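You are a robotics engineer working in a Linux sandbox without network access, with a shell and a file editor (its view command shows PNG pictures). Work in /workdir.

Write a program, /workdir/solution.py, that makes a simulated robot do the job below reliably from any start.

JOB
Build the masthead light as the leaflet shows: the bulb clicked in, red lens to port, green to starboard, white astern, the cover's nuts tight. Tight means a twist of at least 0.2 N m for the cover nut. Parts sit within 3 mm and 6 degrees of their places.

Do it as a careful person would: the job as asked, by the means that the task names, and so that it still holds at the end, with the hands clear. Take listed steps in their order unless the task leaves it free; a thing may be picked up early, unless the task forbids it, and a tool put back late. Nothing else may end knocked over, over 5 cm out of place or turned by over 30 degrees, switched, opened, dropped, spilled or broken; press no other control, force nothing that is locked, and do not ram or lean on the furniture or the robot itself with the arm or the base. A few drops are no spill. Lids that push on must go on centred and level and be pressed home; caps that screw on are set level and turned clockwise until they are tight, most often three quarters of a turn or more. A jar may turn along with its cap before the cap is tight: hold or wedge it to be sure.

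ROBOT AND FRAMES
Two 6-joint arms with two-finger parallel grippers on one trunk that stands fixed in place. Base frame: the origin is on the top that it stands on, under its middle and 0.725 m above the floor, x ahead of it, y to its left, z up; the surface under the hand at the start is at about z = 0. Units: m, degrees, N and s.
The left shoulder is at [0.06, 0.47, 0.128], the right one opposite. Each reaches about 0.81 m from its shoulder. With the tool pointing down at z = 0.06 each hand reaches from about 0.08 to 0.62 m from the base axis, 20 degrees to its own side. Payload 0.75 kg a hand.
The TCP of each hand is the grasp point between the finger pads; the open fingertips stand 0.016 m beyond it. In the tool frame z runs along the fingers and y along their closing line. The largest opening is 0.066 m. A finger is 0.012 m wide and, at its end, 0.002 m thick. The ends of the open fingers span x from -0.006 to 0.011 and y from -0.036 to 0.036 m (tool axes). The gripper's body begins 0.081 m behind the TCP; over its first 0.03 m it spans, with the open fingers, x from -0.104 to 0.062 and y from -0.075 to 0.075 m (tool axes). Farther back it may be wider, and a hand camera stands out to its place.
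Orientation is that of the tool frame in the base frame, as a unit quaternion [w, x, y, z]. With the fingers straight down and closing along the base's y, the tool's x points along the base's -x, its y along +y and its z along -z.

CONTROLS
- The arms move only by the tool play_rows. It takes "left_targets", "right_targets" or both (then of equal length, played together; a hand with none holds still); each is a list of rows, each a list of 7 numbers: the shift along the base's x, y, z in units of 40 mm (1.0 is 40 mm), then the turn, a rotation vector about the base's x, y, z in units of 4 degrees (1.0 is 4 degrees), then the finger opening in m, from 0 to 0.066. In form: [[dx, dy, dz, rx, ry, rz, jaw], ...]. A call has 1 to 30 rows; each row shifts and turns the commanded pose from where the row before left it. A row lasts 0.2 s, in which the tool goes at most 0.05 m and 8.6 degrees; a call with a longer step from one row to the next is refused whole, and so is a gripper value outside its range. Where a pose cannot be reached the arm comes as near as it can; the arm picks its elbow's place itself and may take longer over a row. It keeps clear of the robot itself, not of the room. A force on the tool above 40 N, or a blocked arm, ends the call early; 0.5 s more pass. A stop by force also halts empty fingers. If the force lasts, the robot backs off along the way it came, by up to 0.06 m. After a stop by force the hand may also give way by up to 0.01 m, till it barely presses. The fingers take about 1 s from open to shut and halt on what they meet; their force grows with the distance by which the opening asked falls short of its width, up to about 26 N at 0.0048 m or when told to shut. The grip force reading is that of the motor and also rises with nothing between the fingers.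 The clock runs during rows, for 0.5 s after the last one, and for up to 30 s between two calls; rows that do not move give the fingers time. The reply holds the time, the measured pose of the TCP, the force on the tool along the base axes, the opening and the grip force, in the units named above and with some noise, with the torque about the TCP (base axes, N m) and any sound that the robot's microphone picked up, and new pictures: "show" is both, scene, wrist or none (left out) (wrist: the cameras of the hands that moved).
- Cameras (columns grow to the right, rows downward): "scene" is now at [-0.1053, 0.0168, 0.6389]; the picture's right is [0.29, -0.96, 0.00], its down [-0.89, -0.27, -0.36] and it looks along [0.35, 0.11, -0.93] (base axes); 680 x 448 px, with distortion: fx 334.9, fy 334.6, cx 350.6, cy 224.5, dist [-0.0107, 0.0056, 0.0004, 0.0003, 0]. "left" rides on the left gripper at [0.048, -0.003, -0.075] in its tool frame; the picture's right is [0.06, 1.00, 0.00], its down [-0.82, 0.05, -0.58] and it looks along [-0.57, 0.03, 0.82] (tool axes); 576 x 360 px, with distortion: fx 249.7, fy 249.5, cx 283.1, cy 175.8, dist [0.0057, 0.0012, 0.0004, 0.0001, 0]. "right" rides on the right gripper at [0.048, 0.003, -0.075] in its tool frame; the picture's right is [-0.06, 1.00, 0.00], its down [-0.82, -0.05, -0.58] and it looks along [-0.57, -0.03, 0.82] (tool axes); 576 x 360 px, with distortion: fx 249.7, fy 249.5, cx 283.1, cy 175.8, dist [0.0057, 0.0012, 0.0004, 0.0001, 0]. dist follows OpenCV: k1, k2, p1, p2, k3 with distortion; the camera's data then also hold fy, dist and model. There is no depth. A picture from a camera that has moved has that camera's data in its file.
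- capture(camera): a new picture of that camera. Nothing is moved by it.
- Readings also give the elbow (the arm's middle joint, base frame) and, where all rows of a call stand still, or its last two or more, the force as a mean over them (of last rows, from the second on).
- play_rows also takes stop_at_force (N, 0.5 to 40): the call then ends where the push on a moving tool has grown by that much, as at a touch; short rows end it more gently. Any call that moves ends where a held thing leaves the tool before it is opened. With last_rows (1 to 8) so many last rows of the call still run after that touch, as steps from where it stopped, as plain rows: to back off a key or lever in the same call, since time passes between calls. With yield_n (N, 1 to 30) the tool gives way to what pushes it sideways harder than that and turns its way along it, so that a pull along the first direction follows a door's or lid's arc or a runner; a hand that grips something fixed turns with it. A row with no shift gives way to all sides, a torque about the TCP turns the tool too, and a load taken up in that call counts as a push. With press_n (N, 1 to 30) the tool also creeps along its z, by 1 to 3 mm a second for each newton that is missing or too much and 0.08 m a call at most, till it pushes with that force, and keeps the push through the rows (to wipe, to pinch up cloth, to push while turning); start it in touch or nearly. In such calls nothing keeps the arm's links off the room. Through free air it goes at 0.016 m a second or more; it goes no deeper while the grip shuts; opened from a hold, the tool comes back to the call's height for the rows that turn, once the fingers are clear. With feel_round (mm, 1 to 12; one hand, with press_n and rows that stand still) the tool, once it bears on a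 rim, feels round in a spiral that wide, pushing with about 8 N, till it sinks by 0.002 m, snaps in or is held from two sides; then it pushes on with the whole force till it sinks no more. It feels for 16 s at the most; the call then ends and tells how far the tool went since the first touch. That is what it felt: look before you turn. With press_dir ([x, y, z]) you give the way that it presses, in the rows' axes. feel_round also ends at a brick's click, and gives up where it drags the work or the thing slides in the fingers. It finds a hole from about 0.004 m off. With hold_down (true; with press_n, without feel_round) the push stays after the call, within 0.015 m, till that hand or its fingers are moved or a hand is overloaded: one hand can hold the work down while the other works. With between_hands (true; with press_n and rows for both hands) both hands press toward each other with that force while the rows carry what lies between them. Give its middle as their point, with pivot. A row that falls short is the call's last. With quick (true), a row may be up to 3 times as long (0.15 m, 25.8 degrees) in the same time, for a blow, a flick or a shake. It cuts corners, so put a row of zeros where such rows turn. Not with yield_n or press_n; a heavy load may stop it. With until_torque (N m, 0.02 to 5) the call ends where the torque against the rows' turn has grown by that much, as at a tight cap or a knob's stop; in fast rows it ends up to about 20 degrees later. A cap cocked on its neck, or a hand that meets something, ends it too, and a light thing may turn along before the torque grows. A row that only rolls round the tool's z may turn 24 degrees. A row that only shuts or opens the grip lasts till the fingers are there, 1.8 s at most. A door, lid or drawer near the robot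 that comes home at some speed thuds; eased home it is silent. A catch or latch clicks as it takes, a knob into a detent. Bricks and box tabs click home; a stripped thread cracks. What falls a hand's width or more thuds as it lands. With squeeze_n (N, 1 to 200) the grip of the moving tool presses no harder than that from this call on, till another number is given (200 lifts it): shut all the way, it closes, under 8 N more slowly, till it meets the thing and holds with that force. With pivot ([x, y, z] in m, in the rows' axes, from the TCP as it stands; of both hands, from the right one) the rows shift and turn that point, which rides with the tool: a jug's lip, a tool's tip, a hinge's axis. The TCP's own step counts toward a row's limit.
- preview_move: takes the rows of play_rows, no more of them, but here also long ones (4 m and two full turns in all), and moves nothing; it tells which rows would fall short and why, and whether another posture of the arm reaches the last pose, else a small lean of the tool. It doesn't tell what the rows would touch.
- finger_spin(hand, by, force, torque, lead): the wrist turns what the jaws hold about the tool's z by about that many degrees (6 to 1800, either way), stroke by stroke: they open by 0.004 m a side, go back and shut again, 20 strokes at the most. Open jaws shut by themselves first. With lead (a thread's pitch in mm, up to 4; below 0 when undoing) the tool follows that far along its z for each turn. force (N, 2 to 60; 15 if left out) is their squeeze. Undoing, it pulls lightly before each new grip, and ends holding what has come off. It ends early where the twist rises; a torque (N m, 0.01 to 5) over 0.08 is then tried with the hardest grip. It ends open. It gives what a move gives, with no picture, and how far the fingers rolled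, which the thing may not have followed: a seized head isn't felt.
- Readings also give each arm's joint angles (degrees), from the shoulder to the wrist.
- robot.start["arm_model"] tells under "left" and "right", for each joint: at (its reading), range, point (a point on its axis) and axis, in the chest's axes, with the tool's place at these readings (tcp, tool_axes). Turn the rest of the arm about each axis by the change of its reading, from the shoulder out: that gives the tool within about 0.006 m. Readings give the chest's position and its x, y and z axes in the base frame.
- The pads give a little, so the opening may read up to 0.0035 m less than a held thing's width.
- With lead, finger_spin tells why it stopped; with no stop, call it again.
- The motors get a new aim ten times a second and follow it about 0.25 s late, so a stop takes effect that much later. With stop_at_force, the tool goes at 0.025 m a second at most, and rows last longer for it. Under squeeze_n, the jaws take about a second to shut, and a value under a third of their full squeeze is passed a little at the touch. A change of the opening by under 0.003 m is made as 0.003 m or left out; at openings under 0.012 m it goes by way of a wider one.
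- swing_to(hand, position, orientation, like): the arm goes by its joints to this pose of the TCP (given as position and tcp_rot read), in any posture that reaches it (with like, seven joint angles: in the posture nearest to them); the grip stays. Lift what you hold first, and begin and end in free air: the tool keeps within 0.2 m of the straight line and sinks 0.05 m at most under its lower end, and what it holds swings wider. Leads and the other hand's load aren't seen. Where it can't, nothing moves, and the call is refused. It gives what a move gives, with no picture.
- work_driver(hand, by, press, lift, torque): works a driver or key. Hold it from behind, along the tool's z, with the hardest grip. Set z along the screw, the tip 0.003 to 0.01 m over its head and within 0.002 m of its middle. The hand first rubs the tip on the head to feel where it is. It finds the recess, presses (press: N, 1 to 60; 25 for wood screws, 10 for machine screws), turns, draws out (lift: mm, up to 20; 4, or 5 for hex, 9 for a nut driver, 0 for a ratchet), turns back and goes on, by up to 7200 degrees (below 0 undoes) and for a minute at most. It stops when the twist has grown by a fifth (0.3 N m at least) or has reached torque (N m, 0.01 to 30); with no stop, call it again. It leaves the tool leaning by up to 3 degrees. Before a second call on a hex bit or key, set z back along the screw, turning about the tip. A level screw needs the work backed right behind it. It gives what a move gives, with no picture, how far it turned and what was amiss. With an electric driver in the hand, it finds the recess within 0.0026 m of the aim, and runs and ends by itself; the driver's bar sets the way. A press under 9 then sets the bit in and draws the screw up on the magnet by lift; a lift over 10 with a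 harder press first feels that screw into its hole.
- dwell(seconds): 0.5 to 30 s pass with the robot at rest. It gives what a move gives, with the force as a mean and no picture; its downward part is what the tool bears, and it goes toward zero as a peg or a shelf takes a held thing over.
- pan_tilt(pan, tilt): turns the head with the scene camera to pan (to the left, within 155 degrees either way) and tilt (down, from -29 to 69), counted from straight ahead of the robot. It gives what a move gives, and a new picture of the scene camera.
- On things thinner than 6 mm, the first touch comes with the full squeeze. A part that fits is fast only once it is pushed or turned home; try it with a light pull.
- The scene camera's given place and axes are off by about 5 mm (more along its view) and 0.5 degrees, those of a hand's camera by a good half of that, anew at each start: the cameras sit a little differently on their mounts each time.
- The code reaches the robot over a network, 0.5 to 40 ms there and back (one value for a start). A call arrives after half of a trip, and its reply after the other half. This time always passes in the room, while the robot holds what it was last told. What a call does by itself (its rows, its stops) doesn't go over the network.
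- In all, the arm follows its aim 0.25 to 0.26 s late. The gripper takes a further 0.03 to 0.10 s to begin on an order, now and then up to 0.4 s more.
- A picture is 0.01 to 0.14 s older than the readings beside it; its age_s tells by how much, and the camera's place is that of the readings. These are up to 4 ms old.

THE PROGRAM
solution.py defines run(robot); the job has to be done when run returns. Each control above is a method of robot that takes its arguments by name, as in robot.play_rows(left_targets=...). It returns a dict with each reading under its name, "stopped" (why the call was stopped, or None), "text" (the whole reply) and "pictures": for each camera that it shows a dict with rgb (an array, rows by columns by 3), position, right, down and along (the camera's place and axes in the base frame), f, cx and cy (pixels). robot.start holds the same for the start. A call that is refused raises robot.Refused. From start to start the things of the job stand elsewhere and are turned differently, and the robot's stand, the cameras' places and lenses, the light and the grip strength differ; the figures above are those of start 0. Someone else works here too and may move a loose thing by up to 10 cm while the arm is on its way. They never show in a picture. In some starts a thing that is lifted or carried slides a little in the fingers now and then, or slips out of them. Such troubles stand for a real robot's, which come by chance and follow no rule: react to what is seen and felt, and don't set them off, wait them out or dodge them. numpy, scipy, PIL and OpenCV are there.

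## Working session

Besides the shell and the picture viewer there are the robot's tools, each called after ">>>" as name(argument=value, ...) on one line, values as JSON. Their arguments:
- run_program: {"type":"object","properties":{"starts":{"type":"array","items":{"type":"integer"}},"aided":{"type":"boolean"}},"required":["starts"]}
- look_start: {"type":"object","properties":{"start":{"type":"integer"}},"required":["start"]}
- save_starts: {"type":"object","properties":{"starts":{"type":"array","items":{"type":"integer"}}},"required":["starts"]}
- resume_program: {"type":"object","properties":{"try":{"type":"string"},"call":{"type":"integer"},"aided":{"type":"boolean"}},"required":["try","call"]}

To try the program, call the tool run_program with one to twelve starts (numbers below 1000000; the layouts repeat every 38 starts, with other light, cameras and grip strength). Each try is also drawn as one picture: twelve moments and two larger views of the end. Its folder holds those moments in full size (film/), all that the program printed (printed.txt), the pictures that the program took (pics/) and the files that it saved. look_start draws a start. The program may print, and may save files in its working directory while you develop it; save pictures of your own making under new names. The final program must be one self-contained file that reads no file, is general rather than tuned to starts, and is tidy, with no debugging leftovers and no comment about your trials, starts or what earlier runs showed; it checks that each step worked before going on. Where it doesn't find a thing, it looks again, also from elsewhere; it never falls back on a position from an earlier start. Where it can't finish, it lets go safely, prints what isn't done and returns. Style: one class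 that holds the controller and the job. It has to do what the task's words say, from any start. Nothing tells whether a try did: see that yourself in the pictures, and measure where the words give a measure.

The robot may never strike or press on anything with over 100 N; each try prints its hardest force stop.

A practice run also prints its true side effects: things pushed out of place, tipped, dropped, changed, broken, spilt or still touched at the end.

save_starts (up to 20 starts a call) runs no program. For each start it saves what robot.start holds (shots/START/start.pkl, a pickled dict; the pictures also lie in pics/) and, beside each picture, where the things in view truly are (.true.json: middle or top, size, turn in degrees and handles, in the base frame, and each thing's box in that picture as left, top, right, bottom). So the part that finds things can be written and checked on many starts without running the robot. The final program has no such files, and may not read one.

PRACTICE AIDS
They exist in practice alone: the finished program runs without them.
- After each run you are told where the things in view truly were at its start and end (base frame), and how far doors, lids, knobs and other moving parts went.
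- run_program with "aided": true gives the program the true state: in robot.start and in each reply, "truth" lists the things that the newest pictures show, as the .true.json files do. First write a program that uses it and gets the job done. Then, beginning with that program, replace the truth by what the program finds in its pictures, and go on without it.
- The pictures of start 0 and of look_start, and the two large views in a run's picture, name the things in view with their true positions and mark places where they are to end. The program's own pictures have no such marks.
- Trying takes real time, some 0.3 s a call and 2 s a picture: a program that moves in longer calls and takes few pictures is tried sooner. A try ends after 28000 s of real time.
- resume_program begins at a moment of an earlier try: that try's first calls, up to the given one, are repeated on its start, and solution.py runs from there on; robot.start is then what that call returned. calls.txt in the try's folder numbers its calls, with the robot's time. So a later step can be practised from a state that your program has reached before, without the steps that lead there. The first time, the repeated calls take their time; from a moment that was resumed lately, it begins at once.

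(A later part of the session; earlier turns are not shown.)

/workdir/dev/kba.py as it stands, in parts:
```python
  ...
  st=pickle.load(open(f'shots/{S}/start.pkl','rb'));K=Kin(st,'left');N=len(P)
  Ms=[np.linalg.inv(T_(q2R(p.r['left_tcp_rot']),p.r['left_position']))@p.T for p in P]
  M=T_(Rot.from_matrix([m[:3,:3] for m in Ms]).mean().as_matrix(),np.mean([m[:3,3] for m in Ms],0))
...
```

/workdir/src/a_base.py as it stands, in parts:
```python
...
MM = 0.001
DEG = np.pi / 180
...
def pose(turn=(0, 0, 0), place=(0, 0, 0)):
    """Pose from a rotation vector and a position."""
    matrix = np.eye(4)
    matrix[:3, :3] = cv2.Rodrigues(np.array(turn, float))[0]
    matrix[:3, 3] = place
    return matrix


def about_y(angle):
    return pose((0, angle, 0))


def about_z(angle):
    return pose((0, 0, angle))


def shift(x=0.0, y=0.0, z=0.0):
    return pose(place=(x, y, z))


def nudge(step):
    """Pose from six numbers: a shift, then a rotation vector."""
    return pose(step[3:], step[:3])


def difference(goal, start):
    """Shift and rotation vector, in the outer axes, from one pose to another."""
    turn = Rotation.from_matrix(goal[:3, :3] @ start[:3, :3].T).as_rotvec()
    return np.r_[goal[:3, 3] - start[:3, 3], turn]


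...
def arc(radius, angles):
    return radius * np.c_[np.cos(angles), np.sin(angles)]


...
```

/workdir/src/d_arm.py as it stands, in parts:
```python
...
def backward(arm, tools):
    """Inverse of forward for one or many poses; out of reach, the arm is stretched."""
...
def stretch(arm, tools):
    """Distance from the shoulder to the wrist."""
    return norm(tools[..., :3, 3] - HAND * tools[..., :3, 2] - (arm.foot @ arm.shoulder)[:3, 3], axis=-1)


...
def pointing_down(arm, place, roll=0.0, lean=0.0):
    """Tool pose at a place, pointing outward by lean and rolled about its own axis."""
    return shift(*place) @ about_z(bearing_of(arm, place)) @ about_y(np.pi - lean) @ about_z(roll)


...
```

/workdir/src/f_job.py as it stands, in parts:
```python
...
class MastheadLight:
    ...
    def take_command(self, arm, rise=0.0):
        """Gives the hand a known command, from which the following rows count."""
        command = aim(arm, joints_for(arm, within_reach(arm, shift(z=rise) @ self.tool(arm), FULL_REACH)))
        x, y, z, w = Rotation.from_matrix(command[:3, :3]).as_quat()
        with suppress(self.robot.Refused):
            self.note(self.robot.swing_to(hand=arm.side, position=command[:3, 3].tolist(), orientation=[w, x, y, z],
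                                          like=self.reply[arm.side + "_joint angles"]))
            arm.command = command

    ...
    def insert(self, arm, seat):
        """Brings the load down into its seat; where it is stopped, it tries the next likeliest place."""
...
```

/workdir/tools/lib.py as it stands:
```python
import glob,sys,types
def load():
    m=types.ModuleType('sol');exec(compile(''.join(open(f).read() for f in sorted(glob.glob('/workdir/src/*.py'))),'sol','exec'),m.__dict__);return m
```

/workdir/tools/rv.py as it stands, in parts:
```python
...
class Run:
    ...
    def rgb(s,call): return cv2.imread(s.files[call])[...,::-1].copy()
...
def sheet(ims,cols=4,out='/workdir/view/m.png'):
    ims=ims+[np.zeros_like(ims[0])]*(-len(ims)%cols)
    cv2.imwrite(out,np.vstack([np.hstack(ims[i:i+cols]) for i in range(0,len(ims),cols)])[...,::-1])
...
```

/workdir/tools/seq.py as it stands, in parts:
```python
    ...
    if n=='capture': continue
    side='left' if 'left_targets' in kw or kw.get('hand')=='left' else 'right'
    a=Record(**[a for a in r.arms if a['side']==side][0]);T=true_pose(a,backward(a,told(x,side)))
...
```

```bash
cd /workdir; for s in 7 17 28 34; do echo "== $s"; grep -vE "settle|lower|rock|press|stock (cover|red|green|white)" runs/025_start$s/trace.txt | tail -n 22 | cut -c1-210 | head -n 17; done
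```

```text
== 7
  95   133 stock nut [(0.84, 0, [188.0, 12.0]), (0.79, 0, [348.0, 194.0]), (0.75, 0, [512.0, -138.0])]
  95   133 leg red lens left cost 1.04 grasp (209.2 509.9 44.0 y70.0 t180.0) stop None
  99   145 inspect red lens score 0.84 support 0.91 rest 0 (208.8 511.5 0.0 y-22.4 t0.0) T [204, 512, 25] y-22.0 t0 foot 0.0
 103   148 inspect red lens score 0.85 support 0.80 rest 0 (209.5 511.6 0.0 y-22.7 t0.0) T [204, 512, 25] y-22.0 t0 foot 0.0
 107   155 blocked [15.9, 15.7, 15.6] [  1.16   0.56 -15.51  -0.04   0.29  -0.07]
 107   155 MISHAP something is in the left hand's way []
 112   162 stock bulb []
 112   162 stock nut [(0.83, 0, [188.0, 12.0]), (0.79, 0, [348.0, 194.0]), (0.75, 0, [512.0, -138.0])]
 112   162 leg red lens left cost 0.34 grasp (209.2 509.9 44.0 y70.0 t180.0) stop None
 116   174 inspect red lens score 0.85 support 0.95 rest 0 (209.0 511.3 0.0 y-22.3 t0.0) T [204, 512, 25] y-22.0 t0 foot 0.0
 122   180 inspect red lens score 0.85 support 0.82 rest 0 (208.9 511.3 0.0 y-22.3 t0.0) T [204, 512, 25] y-22.0 t0 foot 0.0
 126   186 blocked [15.4, 14.8, 14.7] [  0.68  -0.06 -14.69   0.    -0.23   0.08]
 126   186 MISHAP something is in the left hand's way []
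 131   193 stock bulb []
 131   193 stock nut [(0.84, 0, [188.0, 12.0]), (0.78, 0, [348.0, 194.0]), (0.75, 0, [512.0, -138.0])]
 131   193 leg red lens left cost 0.34 grasp (209.2 509.9 44.0 y70.0 t180.0) stop None
 135   205 inspect red lens score 0.85 support 0.87 rest 0 (209.1 511.5 0.0 y-22.2 t0.0) T [204, 512, 25] y-22.0 t0 foot 0.0
== 17
 540   758 load support 0.68 0.80 [-0.    0.   -0.63  0.   -0.   -0.  ] (307.9 12.5 164.3 y168.6 t0.5) T [311, 13, 176] y-37.0 t1 foot 0.164
 543   761 load support 0.72 0.82 [ 0.   -0.   -0.12  0.   -0.   -0.  ] (308.0 11.8 122.3 y168.4 t0.4) T [311, 12, 134] y-37.0 t1 foot 0.122
 544   762   entry [0. 0.] T [311, 12, 131] y-36.0 t0 foot 0.119
 548   766   bears [ 0.58 -0.85  5.32] want 0.5 [5.9, -11.4, 9.8] T [312, 11, 124] y-37.0 t0 foot 0.112
 611   872   down after 6 -60.03182048256186
 621   885 stock bulb []
 621   885 stock nut [(0.73, 0, [424.0, 34.0])]
 621   885 leg nut left cost inf grasp (429.8 34.0 23.1 y180.0 t140.0) stop None
 624   895 inspect nut score 0.82 support 0.87 rest 0 (426.1 35.0 0.0 y0.0 t0.0) T [429, 35, 12] y41.0 t0 foot 0.0
 624   895 MISHAP the nut cannot be gripped where it is []
 627   900 stock bulb []
 627   900 stock nut [(0.82, 0, [426.0, 34.0])]
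 627   900 leg nut left cost inf grasp (431.9 35.0 23.1 y180.0 t140.0) stop None
 630   910 inspect nut score 0.82 support 0.88 rest 0 (425.9 35.1 0.0 y0.0 t0.0) T [429, 35, 12] y41.0 t0 foot 0.0
 630   910 MISHAP the nut cannot be gripped where it is []
 633   915 stock bulb []
 633   915 stock nut [(0.82, 0, [426.0, 36.0])]
== 28
 595   852 stock nut [(0.46, 0, [444.0, 22.0]), (0.46, 0, [418.0, 4.0])]
 598   862 stock bulb []
 598   862 stock nut [(0.57, 0, [240.0, -26.0]), (0.52, 0, [368.0, -36.0]), (0.46, 0, [444.0, 22.0]), (0.46, 0, [418.0, 4.0])]
 598   862 leg nut right cost 3.64 grasp (238.5 -23.3 24.1 y-60.0 t160.0) stop (140.0 20.0 0.0 y-30.0 t0.0)
 604   879 inspect nut score 0.84 support 0.92 rest 0 (239.5 -26.9 0.0 y0.0 t0.0) T [236, -28, 12] y-160.0 t0 foot 0.0
 607   882 inspect nut score 0.85 support 0.78 rest 0 (239.4 -26.7 0.0 y0.0 t0.0) T [236, -28, 12] y-160.0 t0 foot 0.0
 611   888 blocked [15.5, 15.7, 15.7] [ -0.4   -4.8  -14.99  -1.87   1.99   2.04]
 611   888 MISHAP something is in the right hand's way []
 616   897 stock bulb []
 616   897 stock nut [(0.85, 0, [240.0, -26.0]), (0.71, 0, [468.0, 64.0]), (0.52, 0, [368.0, -36.0]), (0.46, 0, [444.0, 22.0])]
 616   897 leg nut left cost 1.16 grasp (468.0 64.0 23.0 y60.0 t180.0) stop None
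 620   913 inspect nut score 0.35 support 0.09 rest 0 (476.5 81.3 0.0 y0.0 t0.0) T [371, 50, 118] y145.0 t0 foot 0.107
 620   913 MISHAP the nut is not where it was seen []
 625   921 stock bulb []
 625   921 stock nut [(0.85, 0, [240.0, -26.0]), (0.52, 0, [368.0, -36.0]), (0.46, 0, [442.0, 20.0])]
 625   921 leg nut right cost 3.64 grasp (237.9 -24.0 24.1 y-60.0 t160.0) stop (140.0 20.0 0.0 y-30.0 t0.0)
 629   935 inspect nut score 0.85 support 0.91 rest 0 (239.4 -26.8 0.0 y0.0 t0.0) T [236, -28, 12] y-160.0 t0 foot 0.0
== 34
  81   147 stock nut [(0.9, 0, [434.0, -34.0]), (0.57, 0, [414.0, -136.0])]
 122   199 cal right [285 352 174 271 153 176 235 143 106 107 312 352 634] median 0.66 
    [-1.33 -0.1  -1.02  3.86  3.39 -0.67 -0.58  0.01  0.41 -0.16 -0.01 -0.    7.52 -3.87 -4.58  0.17  0.3   0.  ] 
    [0.06 0.37 0.16 0.08 0.14 0.3  0.08 0.07 0.19 0.02 0.02 0.3  0.99 0.75 0.93 0.32 0.2  0.  ]
 122   199 cal right [ 913 1184  708  996  694  851 1078  756  601  463 1068 1329 2541] median 0.43 
    [-1.31 -0.06 -0.72  3.77  3.15 -0.66 -0.5  -0.    0.31 -0.16 -0.03 -0.    7.79 -3.73 -2.75  0.26  0.46  0.  ] 
    [0.06 0.37 0.13 0.07 0.12 0.3  0.06 0.05 0.17 0.01 0.01 0.3  0.86 0.63 0.78 0.32 0.19 0.  ]
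 125   210 stock bulb []
 125   210 stock nut [(0.89, 0, [416.0, -138.0]), (0.84, 0, [434.0, -34.0]), (0.56, 0, [552.0, -62.0])]
 128   216 stock bulb []
 128   216 stock nut [(0.91, 0, [324.0, -174.0]), (0.77, 0, [414.0, -140.0]), (0.77, 0, [432.0, -36.0]), (0.56, 0, [552.0, -62.0]), (0.52, 0, [496.0, -122.0])]
 131   222 stock bulb []
 131   222 stock nut [(0.86, 0, [416.0, -138.0]), (0.85, 0, [326.0, -172.0]), (0.77, 0, [432.0, -36.0]), (0.45, 0, [178.0, 90.0])]
 131   222 MISHAP no bulb is in sight []
 134   230 stock bulb [(0.66, 1, [466.0, 74.0])]
 134   230 stock nut [(0.86, 0, [432.0, -34.0]), (0.81, 0, [324.0, -172.0]), (0.79, 0, [416.0, -136.0]), (0.46, 0, [490.0, -108.0])]
 134   230 leg bulb left cost inf grasp (466.0 76.0 1.3 y90.0 t0.0) stop None
```

```bash
cd /workdir; for s in 36 37; do echo "== $s"; grep -vE "lower|press|stock (cover|red|green|white)" runs/025_start$s/trace.txt | tail -n 42 | cut -c1-190 | head -n 38; done;  grep -E "twist|tight" runs/025_start{6,9}/trace.txt | cut -d: -f2 | cut -c1-70 | tail -n 24
```

```text
== 36
 515   754 grip 0.0232 [ 0.31 -0.28  0.26  0.13 -0.   -0.02]
 516   754 load support 0.73 0.87 [-0.76 -0.04  0.   -0.    0.   -0.  ] (450.9 -51.7 0.4 y0.1 t0.0) T [447, -53, 12] y114.0 t0 foot 0.0
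 522   762 load support 0.76 0.87 [ 0.    0.   -0.28  0.    0.   -0.  ] (159.8 -58.9 67.9 y-29.8 t0.2) T [155, -58, 79] y84.0 t0 foot 0.067
 523   764 settle [1.3] [ 0.12 -0.32 -1.2  -0.2   0.01 -0.23] sag [-0.01 -0.13  0.42]
 527   768   bears [0.66 1.45 1.16] want -4.0 [-1.6, -8.3, 13.6] T [156, -57, 12] y84.0 t1 foot 0.0
 530   771 settle [0.6] [ 0.09 -0.51 -0.21 -0.13 -0.22 -0.02] sag [-0.07 -0.12  0.38]
 535   778 stock bulb []
 535   778 stock nut [(0.84, 0, [160.0, -56.0]), (0.51, 0, [510.0, 8.0])]
 535   778 leg nut left cost 0.01 grasp (160.0 -56.0 23.0 y100.0 t180.0) stop None
 539   790 inspect nut score 0.94 support 0.82 rest 0 (162.4 -55.1 0.0 y0.0 t0.0) T [156, -57, 12] y84.0 t0 foot 0.0
 540   792 settle [2.7] [-0.12 -0.28  2.67  0.08  0.12  0.15] sag [0.01 0.   0.76]
 541   792 inspect nut score 0.93 support 0.81 rest 0 (162.2 -55.1 0.0 y0.0 t0.0) T [156, -57, 12] y84.0 t0 foot 0.0
 543   795 settle [1.4] [-0.13  0.26  1.33 -0.06 -0.07 -0.27] sag [-0.01  0.15  0.67]
 544   796 grip 0.0232 [ 0.    0.34 -1.24 -0.15  0.   -0.3 ]
 545   796 load support 0.70 0.86 [-1.68  0.14  0.   -0.   -0.    0.  ] (162.8 -55.5 -0.1 y-0.1 t0.1) T [157, -57, 12] y84.0 t0 foot 0.0
 550   807 load support 0.63 0.87 [ 1.59 -0.15 -2.39 -0.27 -0.17  0.01] (430.4 50.1 170.2 y-178.4 t4.2) T [424, 50, 179] y-94.0 t5 foot 0.167
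 551   809 settle [0.6] [-0.5   0.    0.4   0.28  0.27 -0.1 ] sag [-0.02 -0.32  1.05]
 552   809 load support 0.88 0.88 [-0.    0.   -0.01 -0.   -0.    0.  ] (427.3 52.0 122.5 y-178.5 t0.3) T [422, 51, 132] y-94.0 t1 foot 0.12
 553   811 settle [0.7] [ 0.1   0.43  0.6  -0.23 -0.35  0.21] sag [-0.03  0.15  0.26]
 553   811   entry [0. 0.] T [421, 51, 129] y-95.0 t0 foot 0.117
 558   815   bears [-0.94 -0.97  6.23] want -2.5 [3.3, -5.8, 16.3] T [420, 50, 124] y-94.0 t0 foot 0.112
 559   816   rock [ 0.  -0.   0.1] [4.9, -7.5, 5.0]
 560   818   rock [-0.1  -0.    0.11] [-8.7, 12.3, -5.3]
 561   819   rock [-0.    0.    0.11] [-1.4, 0.3, 0.5]
 572   835 settle [0.9, 2.9, 1.6, 1.3, 2.1, 2.0] [-0.35  0.38 -1.96  0.31  0.47  0.06] sag [-0.    0.16  0.59]
 580   850 settle [0.9] [ 0.16  0.07 -0.87  0.19 -0.03 -0.02] sag [-0.03  0.05  0.68]
 589   867 settle [1.3, 0.7] [-0.44  0.17  0.48 -0.06  0.02  0.22] sag [-0.02  0.01  0.66]
 599   882 settle [2.5, 3.8, 1.0] [ 0.17  0.17  0.97 -0.03 -0.3  -0.1 ] sag [-0.07  0.34  0.3 ]
 611   901 settle [1.5, 2.4, 0.7, 3.3, 1.8] [-0.32  0.24 -1.79  0.38  0.56  0.08] sag [-0.04  0.04  0.8 ]
 621   919 settle [1.2, 1.8, 0.5] [-0.43 -0.13 -0.23 -0.31  0.08 -0.09] sag [0.  0.3 0.4]
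 624   926   down after 6 -96.65250276529493
 629   930 blocked [3.9, 9.5, 6.4] [ 1.18 -0.71 -6.29  0.52  0.29 -1.2 ]
 629   930 MISHAP something is in the left hand's way [('cover nut', [0.409, 0.012, 0.119], 46.0, 90)]
 634   939 stock bulb []
 634   939 stock nut [(0.46, 0, [510.0, 6.0])]
 637   950 stock bulb []
 637   950 stock nut [(0.87, 0, [512.0, 6.0])]
 637   950 leg nut left cost inf grasp (517.8 6.0 23.1 y180.0 t140.0) stop None
== 37
 372   513   rock [ 0.  0. -0.] [1.2, -2.5, -2.1]
 373   514   rock [-0.   -0.09 -0.02] [-5.8, 8.7, -4.1]
 374   515   rock [-0.  0. -0.] [-5.8, 6.9, 0.1]
 383   529 settle [1.6, 1.1, 0.7, 0.4] [ 0.04 -0.36  0.16  0.04 -0.14 -0.12] sag [-0.02  0.13  0.87]
 393   546 settle [4.3, 1.4, 0.8] [ 0.44  0.15  0.69  0.07 -0.3   0.29] sag [-0.05  0.09  0.59]
 402   560 settle [1.3, 1.0] [-0.16  0.04 -1.    0.11 -0.05  0.03] sag [-0.09  0.1   0.32]
 412   578 settle [2.1, 1.6, 0.7] [-0.23 -0.18  0.63 -0.04  0.34 -0.09] sag [-0.03  0.11  0.59]
 421   595 settle [1.5, 0.9] [-0.24  0.02 -0.82  0.05  0.27 -0.16] sag [ 0.   -0.05  0.67]
 430   611 settle [1.1, 0.9] [-0.44 -0.26 -0.68 -0.21 -0.1   0.02] sag [-0.01  0.16  0.38]
 433   618   down after 6 -81.82602033584165
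 436   621 settle [3.0] [-0.52  0.28 -2.97  0.3   0.4  -0.51] sag [-0.   -0.07  0.37]
 441   629 stock bulb []
 441   629 stock nut [(0.79, 0, [432.0, -0.0]), (0.78, 0, [320.0, -94.0])]
 441   629 leg nut right cost 2.03 grasp (320.0 -94.0 23.0 y-120.0 t180.0) stop (140.0 20.0 0.0 y30.0 t0.0)
 480   680 cal right [245 313 281 343 206 314 364 267 272 192 312 409 806] median 0.59 
    [ 0.54  0.06  0.42 -3.52 -1.02 -1.58  0.37  0.33  0.5  -0.14  0.12 -0.01 -3.58  1.49  1.99 -0.03  0.01  0.  ] 
    [0.06 0.37 0.15 0.07 0.14 0.3  0.07 0.06 0.18 0.01 0.01 0.3  0.96 0.71 0.88 0.33 0.19 0.  ]
 480   680 cal right [ 889 1361 1048 1064  610  964 1176  873  891  688 1163 1353 2866] median 0.40 
    [ 0.57  0.06  0.35 -3.57 -0.98 -1.57  0.37  0.32  0.56 -0.15  0.12 -0.01 -3.7   1.59  1.55 -0.03  0.01  0.  ] 
    [0.06 0.37 0.13 0.06 0.12 0.3  0.06 0.05 0.17 0.01 0.01 0.3  0.85 0.61 0.76 0.33 0.18 0.  ]
 484   693 inspect nut score 0.93 support 0.84 rest 0 (320.2 -95.6 0.0 y0.0 t0.0) T [319, -91, 12] y-10.0 t0 foot 0.0
 486   696 settle [1.9, 0.5] [0.28 0.37 0.21 0.4  0.17 0.06] sag [ 0.11 -0.04  0.32]
 487   696 inspect nut score 0.02 support 0.03 rest 0 (298.8 -92.1 0.0 y0.0 t0.0) T [261, -79, 12] y-9.0 t0 foot 0.0
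 487   696 MISHAP the nut is not where it was seen []
 492   703 stock bulb []
 492   703 stock nut [(0.82, 0, [262.0, -82.0]), (0.81, 0, [432.0, -0.0])]
 492   703 leg nut left cost 1.10 grasp (262.0 -82.0 23.0 y100.0 t180.0) stop None
 496   716 inspect nut score 0.93 support 0.85 rest 0 (262.9 -82.8 0.0 y0.0 t0.0) T [261, -79, 12] y-9.0 t0 foot 0.0
 497   718 settle [1.8] [-0.59  0.22 -1.65 -0.01  0.09 -0.02] sag [-0.01  0.21 -0.23]
 498   718 inspect nut score 0.92 support 0.81 rest 0 (262.9 -82.7 0.0 y0.0 t0.0) T [261, -79, 12] y-9.0 t0 foot 0.0
 499   720 STOPPED stopped in row 3 (left hand): the force on the tool changed by as much as was asked; the commanded pose now lies on the row's line, as far along as th
 499   720 MISHAP stopped in row 3 (left hand): the force on the tool changed by as much as was asked; the commanded pose now lies on the row's line, as far along as the tool got []
 504   728 stock bulb []
 504   728 stock nut [(0.82, 0, [262.0, -82.0]), (0.79, 0, [432.0, -0.0])]
 504   728 leg nut left cost 1.10 grasp (262.0 -82.0 23.0 y100.0 t180.0) stop None
 508   741 inspect nut score 0.93 support 0.85 rest 0 (263.0 -82.6 0.0 y0.0 t0.0) T [261, -79, 12] y-9.0 t0 foot 0.0
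 509   742 settle [0.6] [ 0.47 -0.29  0.32 -0.22 -0.17  0.3 ] sag [0.   0.22 0.  ]
 510   742 inspect nut score 0.92 support 0.77 rest 0 (262.8 -82.6 0.0 y0.0 t0.0) T [261, -79, 12] y-9.0 t0 foot 0.0
```

```bash
cd /workdir; cat > tools/rep.py <<'E'
import pickle,sys
d=pickle.load(open(f'/workdir/runs/{sys.argv[1]}/dbg.pkl','rb'))
for i in range(int(sys.argv[2])-1,int(sys.argv[3])):
    n,kw,r=d['log'][i];s='right' if 'right_targets' in kw or kw.get('hand')=='right' else 'left'
    if n!='capture':print(i+1,n[:5],s[0],r.get(s+'_position'),r.get(s+'_ft_force'),r.get(s+'_ft_torque'),r.get(s+'_grip_width'),r['text'].split('head pan')[1].split('\n',1)[1:])
E
python tools/rep.py 025_start7 102 107; python tools/rep.py 025_start28 606 610;  python tools/rep.py 025_start37 497 499; python tools/rep.py 025_start37 509 511; grep -n -B22 -m1 MISHAP runs/025_start36/trace.txt | grep -vE "lower|stock" | cut -c1-200; grep -E "bulb" runs/025_start34/trace.txt | head -9 | cut -c1-200; cat tools/rv.py; ls runs/025_start34/pics | sed -n '14,24p' | xargs
```

```text
102 play_ l [0.2077, 0.5154, 0.0742] [5.2, 1.2, -0.8] [0.08, 0.02, -0.06] 0.0276 []
104 play_ l [0.2077, 0.5144, 0.0614] [0.1, 0.7, 4.6] [-0.08, 0.27, 0.03] 0.0276 []
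105 play_ l [0.2076, 0.5139, 0.0616] [0.6, 0.1, 3.6] [-0.09, 0.2, 0.03] 0.0276 []
106 play_ l [0.2075, 0.5139, 0.0614] [0.2, 0.0, 4.4] [-0.08, 0.23, 0.04] 0.0276 []
107 play_ l [0.2074, 0.5139, 0.0613] [0.3, 0.2, 3.8] [-0.07, 0.25, 0.02] 0.0276 []
606 play_ r [0.2364, -0.0308, 0.0522] [1.1, 3.1, 0.4] [0.3, 0.0, 0.03] 0.0382 []
608 play_ r [0.2367, -0.0271, 0.0402] [-3.3, -3.5, 19.3] [1.5, -0.88, -0.04] 0.0382 []
609 play_ r [0.237, -0.0262, 0.0393] [-0.8, 1.2, 17.7] [1.06, -0.74, -0.1] 0.0382 []
610 play_ r [0.2369, -0.0267, 0.0398] [-5.1, -10.0, 21.9] [1.89, -1.25, 0.12] 0.0382 []
497 play_ l [0.2615, -0.0841, 0.0479] [-1.3, 5.8, 1.2] [0.22, 0.11, 0.01] 0.0384 []
499 play_ l [0.2607, -0.0834, 0.0344] [6.3, -17.6, -0.8] [0.2, 0.13, 0.01] 0.0384 ["stopped in row 3 (left hand): the force on the tool changed by as much as was asked; the commanded pose now lies on the row's line, as far along as the tool got"]
509 play_ l [0.2606, -0.0834, 0.0459] [-5.0, 13.2, -0.7] [0.1, -0.03, 0.05] 0.0384 []
511 play_ l [0.261, -0.0835, 0.0218] [-3.2, 11.2, -2.2] [-0.25, 0.01, -0.01] 0.0384 ["stopped in row 6 (left hand): the force on the tool changed by as much as was asked; the commanded pose now lies on the row's line, as far along as the tool got"]
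258- 464   684 settle [1.7, 1.2, 1.2, 4.3, 3.7, 1.3, 5.7, 2.5, 3.4] [ 0.07 -0.13  0.36 -0.31 -0.48 -0.16] sag [-0.   -0.29  1.3 ]
259- 464   684   entry [0. 0.] T [421, 51, 131] y81.0 t0 foot 0.119
264- 468   688   bears [ 0.21 -0.84  8.04] want 0.5 [-0.1, 0.4, 5.7] T [422, 50, 126] y81.0 t0 foot 0.115
265- 469   690   rock [2.81 2.29 2.59] [-12.3, 13.3, -5.5]
266- 470   691   rock [-1.95 -2.27  5.42] [2.3, -3.0, -0.1]
267- 471   693   rock [-0.08 -1.03  1.41] [10.3, -11.6, 2.2]
268- 473   694 load support 0.74 0.85 [-0.    0.    0.06 -0.   -0.   -0.  ] (426.7 50.6 121.4 y-178.9 t0.5) T [422, 49, 132] y81.0 t1 foot 0.12
269- 483   703 settle [2.9, 2.8, 1.7, 3.6, 2.6, 1.6, 0.6, 6.0, 0.6] [-0.34 -0.22 -0.51 -0.61  0.06  0.  ] sag [-0.   -0.29  1.3 ]
270- 483   703   entry [0. 0.] T [422, 51, 132] y82.0 t2 foot 0.12
275- 487   707   bears [-0.8  -1.73  5.89] want 0.5 [8.0, -8.6, 9.9] T [421, 49, 125] y82.0 t5 foot 0.112
276- 488   708   rock [1.51 0.9  2.5 ] [-12.3, 13.0, -5.3]
277- 489   710   rock [-0.19 -0.01  0.31] [-7.8, 10.9, 3.2]
278- 490   710   rock [-0.31  0.12  0.19] [14.5, -16.9, 5.8]
279- 497   723 settle [1.9, 1.5] [ 0.45  0.09  1.44 -0.29 -0.08  0.05] sag [0.06 0.09 0.9 ]
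280: 499   725 MISHAP the nut is not in the fingers [('cover nut', [0.418, 0.025, 0.119], 41.0, 90)]
  51    81 stock bulb [(0.66, 1, [466.0, 74.0])]
  51    81 leg bulb left cost inf grasp (466.0 76.0 1.3 y90.0 t0.0) stop None
  54    92 inspect bulb score 0.53 support 0.44 rest 1 (460.6 42.0 10.3 y93.1 t90.0) T [452, 75, 22] y-35.0 t0 foot 0.0
  58   101 inspect bulb score 0.42 support 0.33 rest 1 (456.0 42.2 10.3 y92.7 t90.0) T [452, 75, 22] y-35.0 t0 foot 0.0
  58   101 MISHAP the bulb is not where it was seen []
  63   109 stock bulb []
  66   118 stock bulb []
  69   124 stock bulb []
  72   130 stock bulb []
"""run viewer: python tools/rv.py RUN [first last] -> view/m.png with the edge fits"""
import sys,json,pickle,time,glob,os;sys.path.insert(0,'/workdir/tools')
import lib;S=lib.load();globals().update({k:v for k,v in S.__dict__.items() if k[0]!='_'})
np.set_printoptions(precision=2,suppress=True,linewidth=200)
UNIT=np.repeat([MM,DEG],3)
class Run:
    def __init__(s,name):
        s.dir=sorted(glob.glob(f'/workdir/runs/*{name}'))[-1]
        s.__dict__.update(pickle.load(open(s.dir+'/dbg.pkl','rb')))
        files=[f for f in sorted(glob.glob(s.dir+'/pics/*.png'),key=lambda f:int(os.path.basename(f).split('_')[0])) if not os.path.basename(f).startswith('000')]
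        calls=[(i+1,c) for i,e in enumerate(s.log) for c in e[2].get('pictures',{})]
        s.files={i:f for (i,c),f in zip(calls[::-1],files[::-1])}
    def rgb(s,call): return cv2.imread(s.files[call])[...,::-1].copy()
    def picture(s,d):
        p=Record(**d);p.rgb=s.rgb(d['call']);p.image=p.rgb.astype(np.float32)+12;return p
KINDS={k.name:k for k in (LIGHT,BULB,RED,GREEN,WHITE,COVER,NUT)}
def overlay(p,kind,poses,size=330,label='',gamma=0.6):
    pts=project(p,apply(poses[-1],np.vstack([s.reshape(-1,3) for s in kind.solids])))
    c=(pts.min(0)+pts.max(0))/2;w=min(max(np.ptp(pts,axis=0).max()*1.4,50),400);k=size/w
    M=np.array([[k,0,size/2-k*c[0]],[0,k,size/2-k*c[1]]])
    im=cv2.warpAffine((255*(p.rgb/255)**gamma).astype(np.uint8),M,(size,size),flags=cv2.INTER_CUBIC)
    for T,col in zip(poses[::-1],[(255,0,255),(0,255,255)]):
        for q in [apply(T,outline(kind,apply(inv(T),p.pose[:3,3]))[:,0])]:
            for u,ok in zip(project(p,q)*k+M[:,2],in_sight(p,q)):
                if ok: cv2.circle(im,tuple(int(v) for v in np.round(u*16)),14 if col[0] else 6,col,-1,cv2.LINE_AA,4)
    cv2.putText(im,label,(3,13),0,.42,(0,0,0),3);cv2.putText(im,label,(3,13),0,.42,(255,255,0),1)
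    return im
def sheet(ims,cols=4,out='/workdir/view/m.png'):
    ims=ims+[np.zeros_like(ims[0])]*(-len(ims)%cols)
    cv2.imwrite(out,np.vstack([np.hstack(ims[i:i+cols]) for i in range(0,len(ims),cols)])[...,::-1])
if __name__=='__main__':
    r=Run(sys.argv[1]);a,b=(int(v) for v in (sys.argv[2:4] or (0,9999)))
    ims=[overlay(r.picture(f['pictures'][-1]),KINDS[f['kind']],[f['where'],f['result'][0]],label='%d %s %.2f'%(f['call'],f['kind'],f['result'][1])) for f in r.fits if a<=f['call']<=b and (len(sys.argv)<5 or sys.argv[4] in f['kind'])]
    sheet(ims[:16])
016_left.png 019_left.json 019_left.png 023_left.json 023_left.png 026_left.json 026_left.png 030_left.json 030_left.png 033_left.json 033_left.png
```

```bash
cd /workdir; cat > tools/pics.py <<'E'
"""pics.py RUN:call ... -> sheet of raw pictures"""
from rv import *
R={};ims=[]
for a in sys.argv[1:]:
    if ':' in a:n,c=a.split(':')
    else:c=a
    r=R.setdefault(n,Run(n));c=min(r.files,key=lambda k:abs(k-int(c)));im=cv2.resize(r.rgb(c),(576,360));cv2.putText(im,f'{n} {c}',(5,15),0,.5,(255,0,255),1);ims.append(im)
sheet(ims,3)
E
python tools/pics.py 025_start34:54 58 63 66 025_start7:103 025_start28:607 025_start36:473 025_start17:624 025_start36:640; python tools/rep.py 025_start36 487 499
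```

```text
487 play_ l [0.421, 0.049, 0.1332] [8.0, -8.6, 9.9] [0.1, 0.26, -0.02] 0.0232 []
488 play_ l [0.4225, 0.0499, 0.1357] [-12.3, 13.0, -5.3] [-0.25, -0.13, 0.03] 0.0232 []
489 play_ l [0.4208, 0.049, 0.1335] [-7.8, 10.9, 3.2] [-0.13, -0.2, 0.02] 0.0232 []
490 play_ l [0.4207, 0.0491, 0.1334] [14.5, -16.9, 5.8] [0.15, 0.07, 0.06] 0.0232 []
491 play_ l [0.4208, 0.0489, 0.1401] [4.3, -4.8, 1.7] [0.08, 0.2, -0.01] 0.0232 []
492 play_ l [0.4205, 0.0493, 0.1453] [-10.6, 12.0, -4.1] [-0.2, -0.11, 0.0] 0.0232 []
493 play_ l [0.4206, 0.0493, 0.1467] [5.5, -6.0, 4.2] [0.16, 0.2, -0.03] 0.0342 []
494 swing l [0.4211, 0.0489, 0.1488] [6.3, -8.0, 3.5] [0.16, 0.1, 0.0] 0.0342 []
495 play_ l [0.4205, 0.0493, 0.1455] [-4.5, 5.7, -3.9] [-0.1, -0.18, 0.02] 0.0342 []
496 play_ l [0.4212, 0.05, 0.1329] [14.4, -16.0, 3.6] [0.22, 0.04, 0.01] 0.0342 []
497 play_ l [0.4208, 0.0515, 0.1325] [14.5, -16.7, 2.6] [-0.03, 0.1, -0.01] 0.0342 []
498 play_ l [0.4205, 0.0518, 0.134] [2.0, -1.5, -0.8] [0.05, 0.01, 0.03] 0.0342 []
499 play_ l [0.4206, 0.0517, 0.1348] [2.3, -3.8, 0.6] [0.09, 0.01, 0.03] 0.0 []
```

View /workdir/view/m.png

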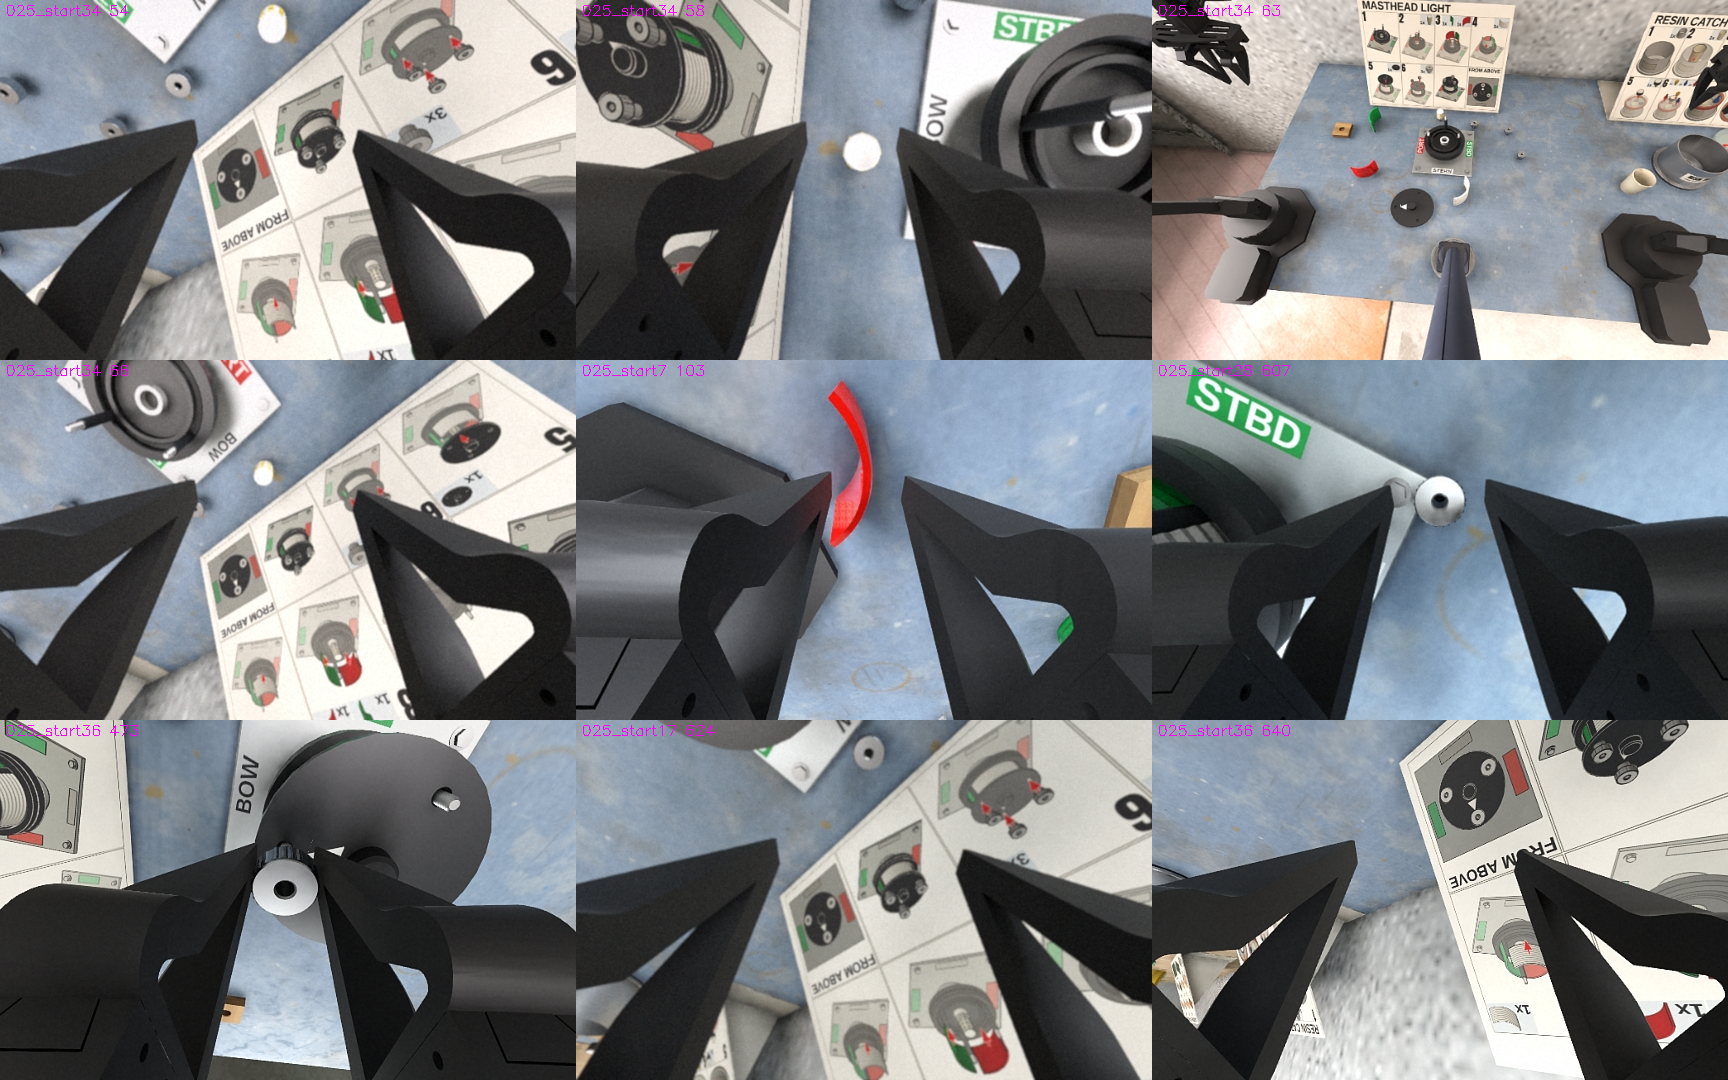

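```bash
cd /workdir; cat > dev/x1.py <<'E'
def exp(job):
    arm=job.arms[0];robot=job.robot
    job.take_command(arm,.03)
    def pv(goal):
        r=robot.preview_move(left_targets=[[*(difference(goal,arm.command)/np.repeat([.04,4*DEG],3)).tolist(),.028]])
        return r
    r=pv(shift(.2075,.514,.044)@about_z(70*DEG)@about_y(np.pi));print(r['text'][-400:],list(r))
    ok=pv(pointing_down(arm,(.3,.47,.05)))['text'];print(ok[-200:])
    for b in (16,-45,-90):
      for z in (.023,.044):
        o=[]
        for roll in (-150,-120,-90,-60,-30,0,45,90,135):
            lo,hi=.1,.24
            for _ in range(5):
                m=(lo+hi)/2
                if pv(pointing_down(arm,(*(arm.shoulder[:2,3]+arc(m,b*DEG)[0]),z),roll*DEG))['text'][:40]==ok[:40]:hi=m
                else:lo=m
            o.append(round(hi*1e3))
        print(b,z,o)
E
python tools/exp.py 025_start7 dev/x1.py; python - <<'E'
import sys;sys.path.insert(0,'/workdir/tools')
from rv import *
r=Run('025_start36');a=Record(**r.arms[0]);cmd=None
for i,(n,kw,rep) in enumerate(r.log[:484]):
    if n=='swing_to' and kw['hand']=='left':
        w,x,y,z=kw['orientation'];cmd=pose(Rotation.from_quat([x,y,z,w]).as_rotvec(),kw['position'])
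    elif 'left_targets' in kw:
        for row in kw['left_targets']:
            p=cmd[:3,3];cmd=shift(*p)@nudge(np.array(row[:6])*np.repeat([.04,4*DEG],3))@shift(*-p)@cmd
    else:continue
    if i>449:
        w,x,y,z=rep['left_tcp_rot'];T=pose(Rotation.from_quat([x,y,z,w]).as_rotvec(),rep['left_position'])
        print(i+1,n[:4],backward(a,cmd)[:5]/DEG,backward(a,T)[:5]/DEG,'%.4f'%stretch(a,cmd),T[:3,3]/MM)
E
```

```text
452 play [48.93 46.05 33.82  0.98 99.42] [48.86 46.19 35.46  0.91 98.9 ] 0.5905 [421.2  51.8 136.7]
453 play [48.88 44.11 33.5   0.9  99.38] [48.9  45.58 35.5   0.86 98.43] 0.5908 [422.   50.6 142.3]
455 play [48.89 46.16 33.26  0.96 99.76] [48.87 46.11 35.31  0.99 98.88] 0.5911 [421.2  51.2 138.2]
456 play [48.89 45.36 33.5   0.94 99.38] [48.88 46.11 35.22  0.97 98.85] 0.5908 [421.4  50.9 138.6]
457 play [48.89 45.36 33.53  0.93 99.35] [48.85 46.17 35.09  0.84 98.83] 0.5908 [422.3  51.1 138.7]
458 play [48.87 44.53 33.79  1.14 99.33] [48.84 46.04 34.29  1.03 99.49] 0.5905 [421.7  50.9 144.1]
459 play [48.87 46.48 33.27  1.03 99.76] [48.83 46.67 34.67  1.03 99.18] 0.5911 [421.9  50.8 136.1]
460 play [48.86 44.69 33.52  1.03 99.56] [48.82 46.71 34.13  1.03 99.68] 0.5908 [421.8  51.1 138.5]
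461 play [48.85 45.73 32.76  1.03 99.88] [ 48.83  46.47  33.24   1.01 100.01] 0.5916 [422.5  50.2 145.4]
462 play [ 48.86  46.72  33.12   1.02 100.1 ] [48.85 46.64 34.49  1.01 99.28] 0.5913 [421.9  50.6 137.3]
463 play [48.87 44.8  33.46  1.02 99.62] [48.9  46.95 34.08  0.94 99.62] 0.5908 [421.7  50.5 136.4]
464 play [48.91 44.81 33.2   0.97 99.84] [ 48.83  47.01  33.39   1.05 100.23] 0.5911 [421.7  50.9 139.4]
465 play [ 48.83  46.19  32.81   1.07 100.07] [48.88 46.82 34.1   0.92 99.63] 0.5915 [421.8  50.7 137.6]
466 play [48.89 46.   33.74  0.93 99.34] [48.89 46.93 34.3   0.92 99.32] 0.5906 [422.1  50.2 135.5]
467 play [48.9  46.11 34.1   0.93 99.03] [48.92 46.96 34.25  0.92 99.33] 0.5902 [422.   50.  135.4]
468 play [48.92 46.14 34.6   0.72 98.63] [48.93 46.81 34.57  0.9  99.06] 0.5897 [422.   49.9 135.3]
469 play [48.4  46.3  33.36  0.91 99.58] [ 48.51  47.22  33.29   1.03 100.02] 0.5910 [424.8  52.2 137.9]
470 play [49.46 45.47 33.65  0.8  99.37] [ 49.24  47.22  32.75   0.88 100.35] 0.5907 [420.   47.7 140.7]
471 play [48.81 45.46 33.66  0.94 99.36] [49.   47.24 33.48  0.9  99.71] 0.5907 [421.9  48.9 136.7]
472 play [ 49.01  47.51  30.55   0.91 101.47] [ 48.99  47.84  31.51   0.94 101.3 ] 0.5937 [421.7  49.2 141. ]
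474 play [48.78 44.63 33.74  0.83 99.38] [48.99 46.38 35.01  0.97 98.8 ] 0.5905 [421.1  49.6 137.2]
475 play [48.93 44.34 34.1   0.48 99.3 ] [49.04 46.24 35.22  0.84 98.63] 0.5902 [421.1  49.6 137.4]
476 play [48.95 44.11 34.32  0.26 99.13] [49.04 46.32 34.89  0.29 99.09] 0.5899 [422.1  51.4 138.3]
477 play [48.95 44.25 33.43  0.6  99.41] [49.02 46.43 33.72  0.55 99.64] 0.5909 [422.3  50.  143.3]
478 play [48.94 46.08 33.58  0.49 99.76] [49.03 46.35 35.04  0.56 99.1 ] 0.5908 [421.2  51.2 137.3]
479 play [48.94 44.28 33.44  0.49 99.41] [49.03 46.38 34.21  0.59 99.43] 0.5908 [421.8  50.3 141.3]
480 play [48.94 45.98 33.7   0.52 99.63] [49.03 46.5  34.34  0.42 99.55] 0.5906 [421.7  51.2 139.4]
481 play [48.94 45.24 33.05  0.64 99.71] [49.06 46.63 32.94  0.63 99.98] 0.5913 [422.4  48.9 145.4]
482 play [48.96 46.28 33.43  0.3  99.98] [49.02 46.73 33.85  0.4  99.7 ] 0.5909 [422.4  50.7 139.7]
483 play [ 48.93  45.46  33.32   0.67 100.1 ] [ 49.01  46.96  33.31   0.44 100.24] 0.5910 [422.1  51.  140.3]
484 play [ 49.01  46.14  32.89   0.73 100.01] [49.02 46.97 33.68  0.81 99.91] 0.5915 [421.2  50.  138.3]
```

>>> resume_program(try="025_start7", call=103)

```text
start 7: the program ran to its end; ended at 159 s after 274 calls; force stops 0; side effects: none; picture: runs/026_start7/film.png
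truly, at the start (base frame, m): red lens middle [0.204, 0.512, 0.025], turned -22.0 degrees; green lens middle [0.348, 0.296, 0.025], turned 152.0 degrees; white lens middle [0.203, 0.084, 0.025], turned -162.0 degrees; light cover middle [0.291, -0.074, 0.01], turned 3.0 degrees; led bulb middle [0.165, 0.305, 0.022], turned 118.0 degrees; cover nut middle [0.351, 0.194, 0.012], turned -176.0 degrees; cover nut middle [0.518, -0.139, 0.012], turned -16.0 degrees; cover nut middle [0.193, 0.01, 0.012], turned 85.0 degrees; liner cup middle [0.248, -0.42, 0.033], turned -90.0 degrees; bulb block middle [0.378, 0.42, 0.007], turned -90.0 degrees; catch pot middle [0.328, -0.58, 0.043], turned -90.0 degrees; leaflet middle [0.595, -0.62, 0.133], turned -90.0 degrees; leaflet middle [0.589, 0.142, 0.133], turned -89.0 degrees; rim seal middle [0.248, -0.78, 0.007], turned -90.0 degrees
truly, at the end (base frame, m): red lens middle [0.204, 0.512, 0.025], turned -22.0 degrees; green lens middle [0.348, 0.296, 0.025], turned 152.0 degrees; white lens middle [0.203, 0.084, 0.025], turned -162.0 degrees; light cover middle [0.291, -0.074, 0.01], turned 3.0 degrees; led bulb middle [0.328, 0.1, 0.072], turned 124.0 degrees; cover nut middle [0.351, 0.194, 0.012], turned -176.0 degrees; cover nut middle [0.518, -0.139, 0.012], turned -16.0 degrees; cover nut middle [0.193, 0.01, 0.012], turned 85.0 degrees; bulb block middle [0.378, 0.42, 0.007], turned -90.0 degrees; liner cup middle [0.248, -0.42, 0.033], turned -90.0 degrees; catch pot middle [0.328, -0.58, 0.043], turned -90.0 degrees; leaflet middle [0.595, -0.62, 0.133], turned -90.0 degrees; rim seal middle [0.248, -0.78, 0.007], turned -90.0 degrees; pot lid middle [0.413, -0.78, 0.017], turned -90.0 degrees
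left hand would fall short: row 1 (row 1: joint 6 at its end (1 is at the shoulder); short by 0.047 m and 130.0 degrees; no clear posture reaches the last pose from here; it does with the tool turned by [-14.0, 5.0, 0.0] degrees about the base axes) ['stopped', 'text', 'left hand would fall short', 'pictures']
every row is in reach
16 0.023 [240, 240, 240, 240, 161, 152, 170, 161, 166]
16 0.044 [240, 240, 240, 240, 157, 144, 157, 157, 161]
-45 0.023 [240, 240, 183, 188, 192, 192, 192, 196, 192]
-45 0.044 [240, 240, 170, 174, 179, 183, 183, 183, 179]
-90 0.023 [240, 240, 240, 240, 240, 240, 240, 240, 240]
-90 0.044 [240, 240, 240, 240, 240, 240, 240, 240, 240]
```

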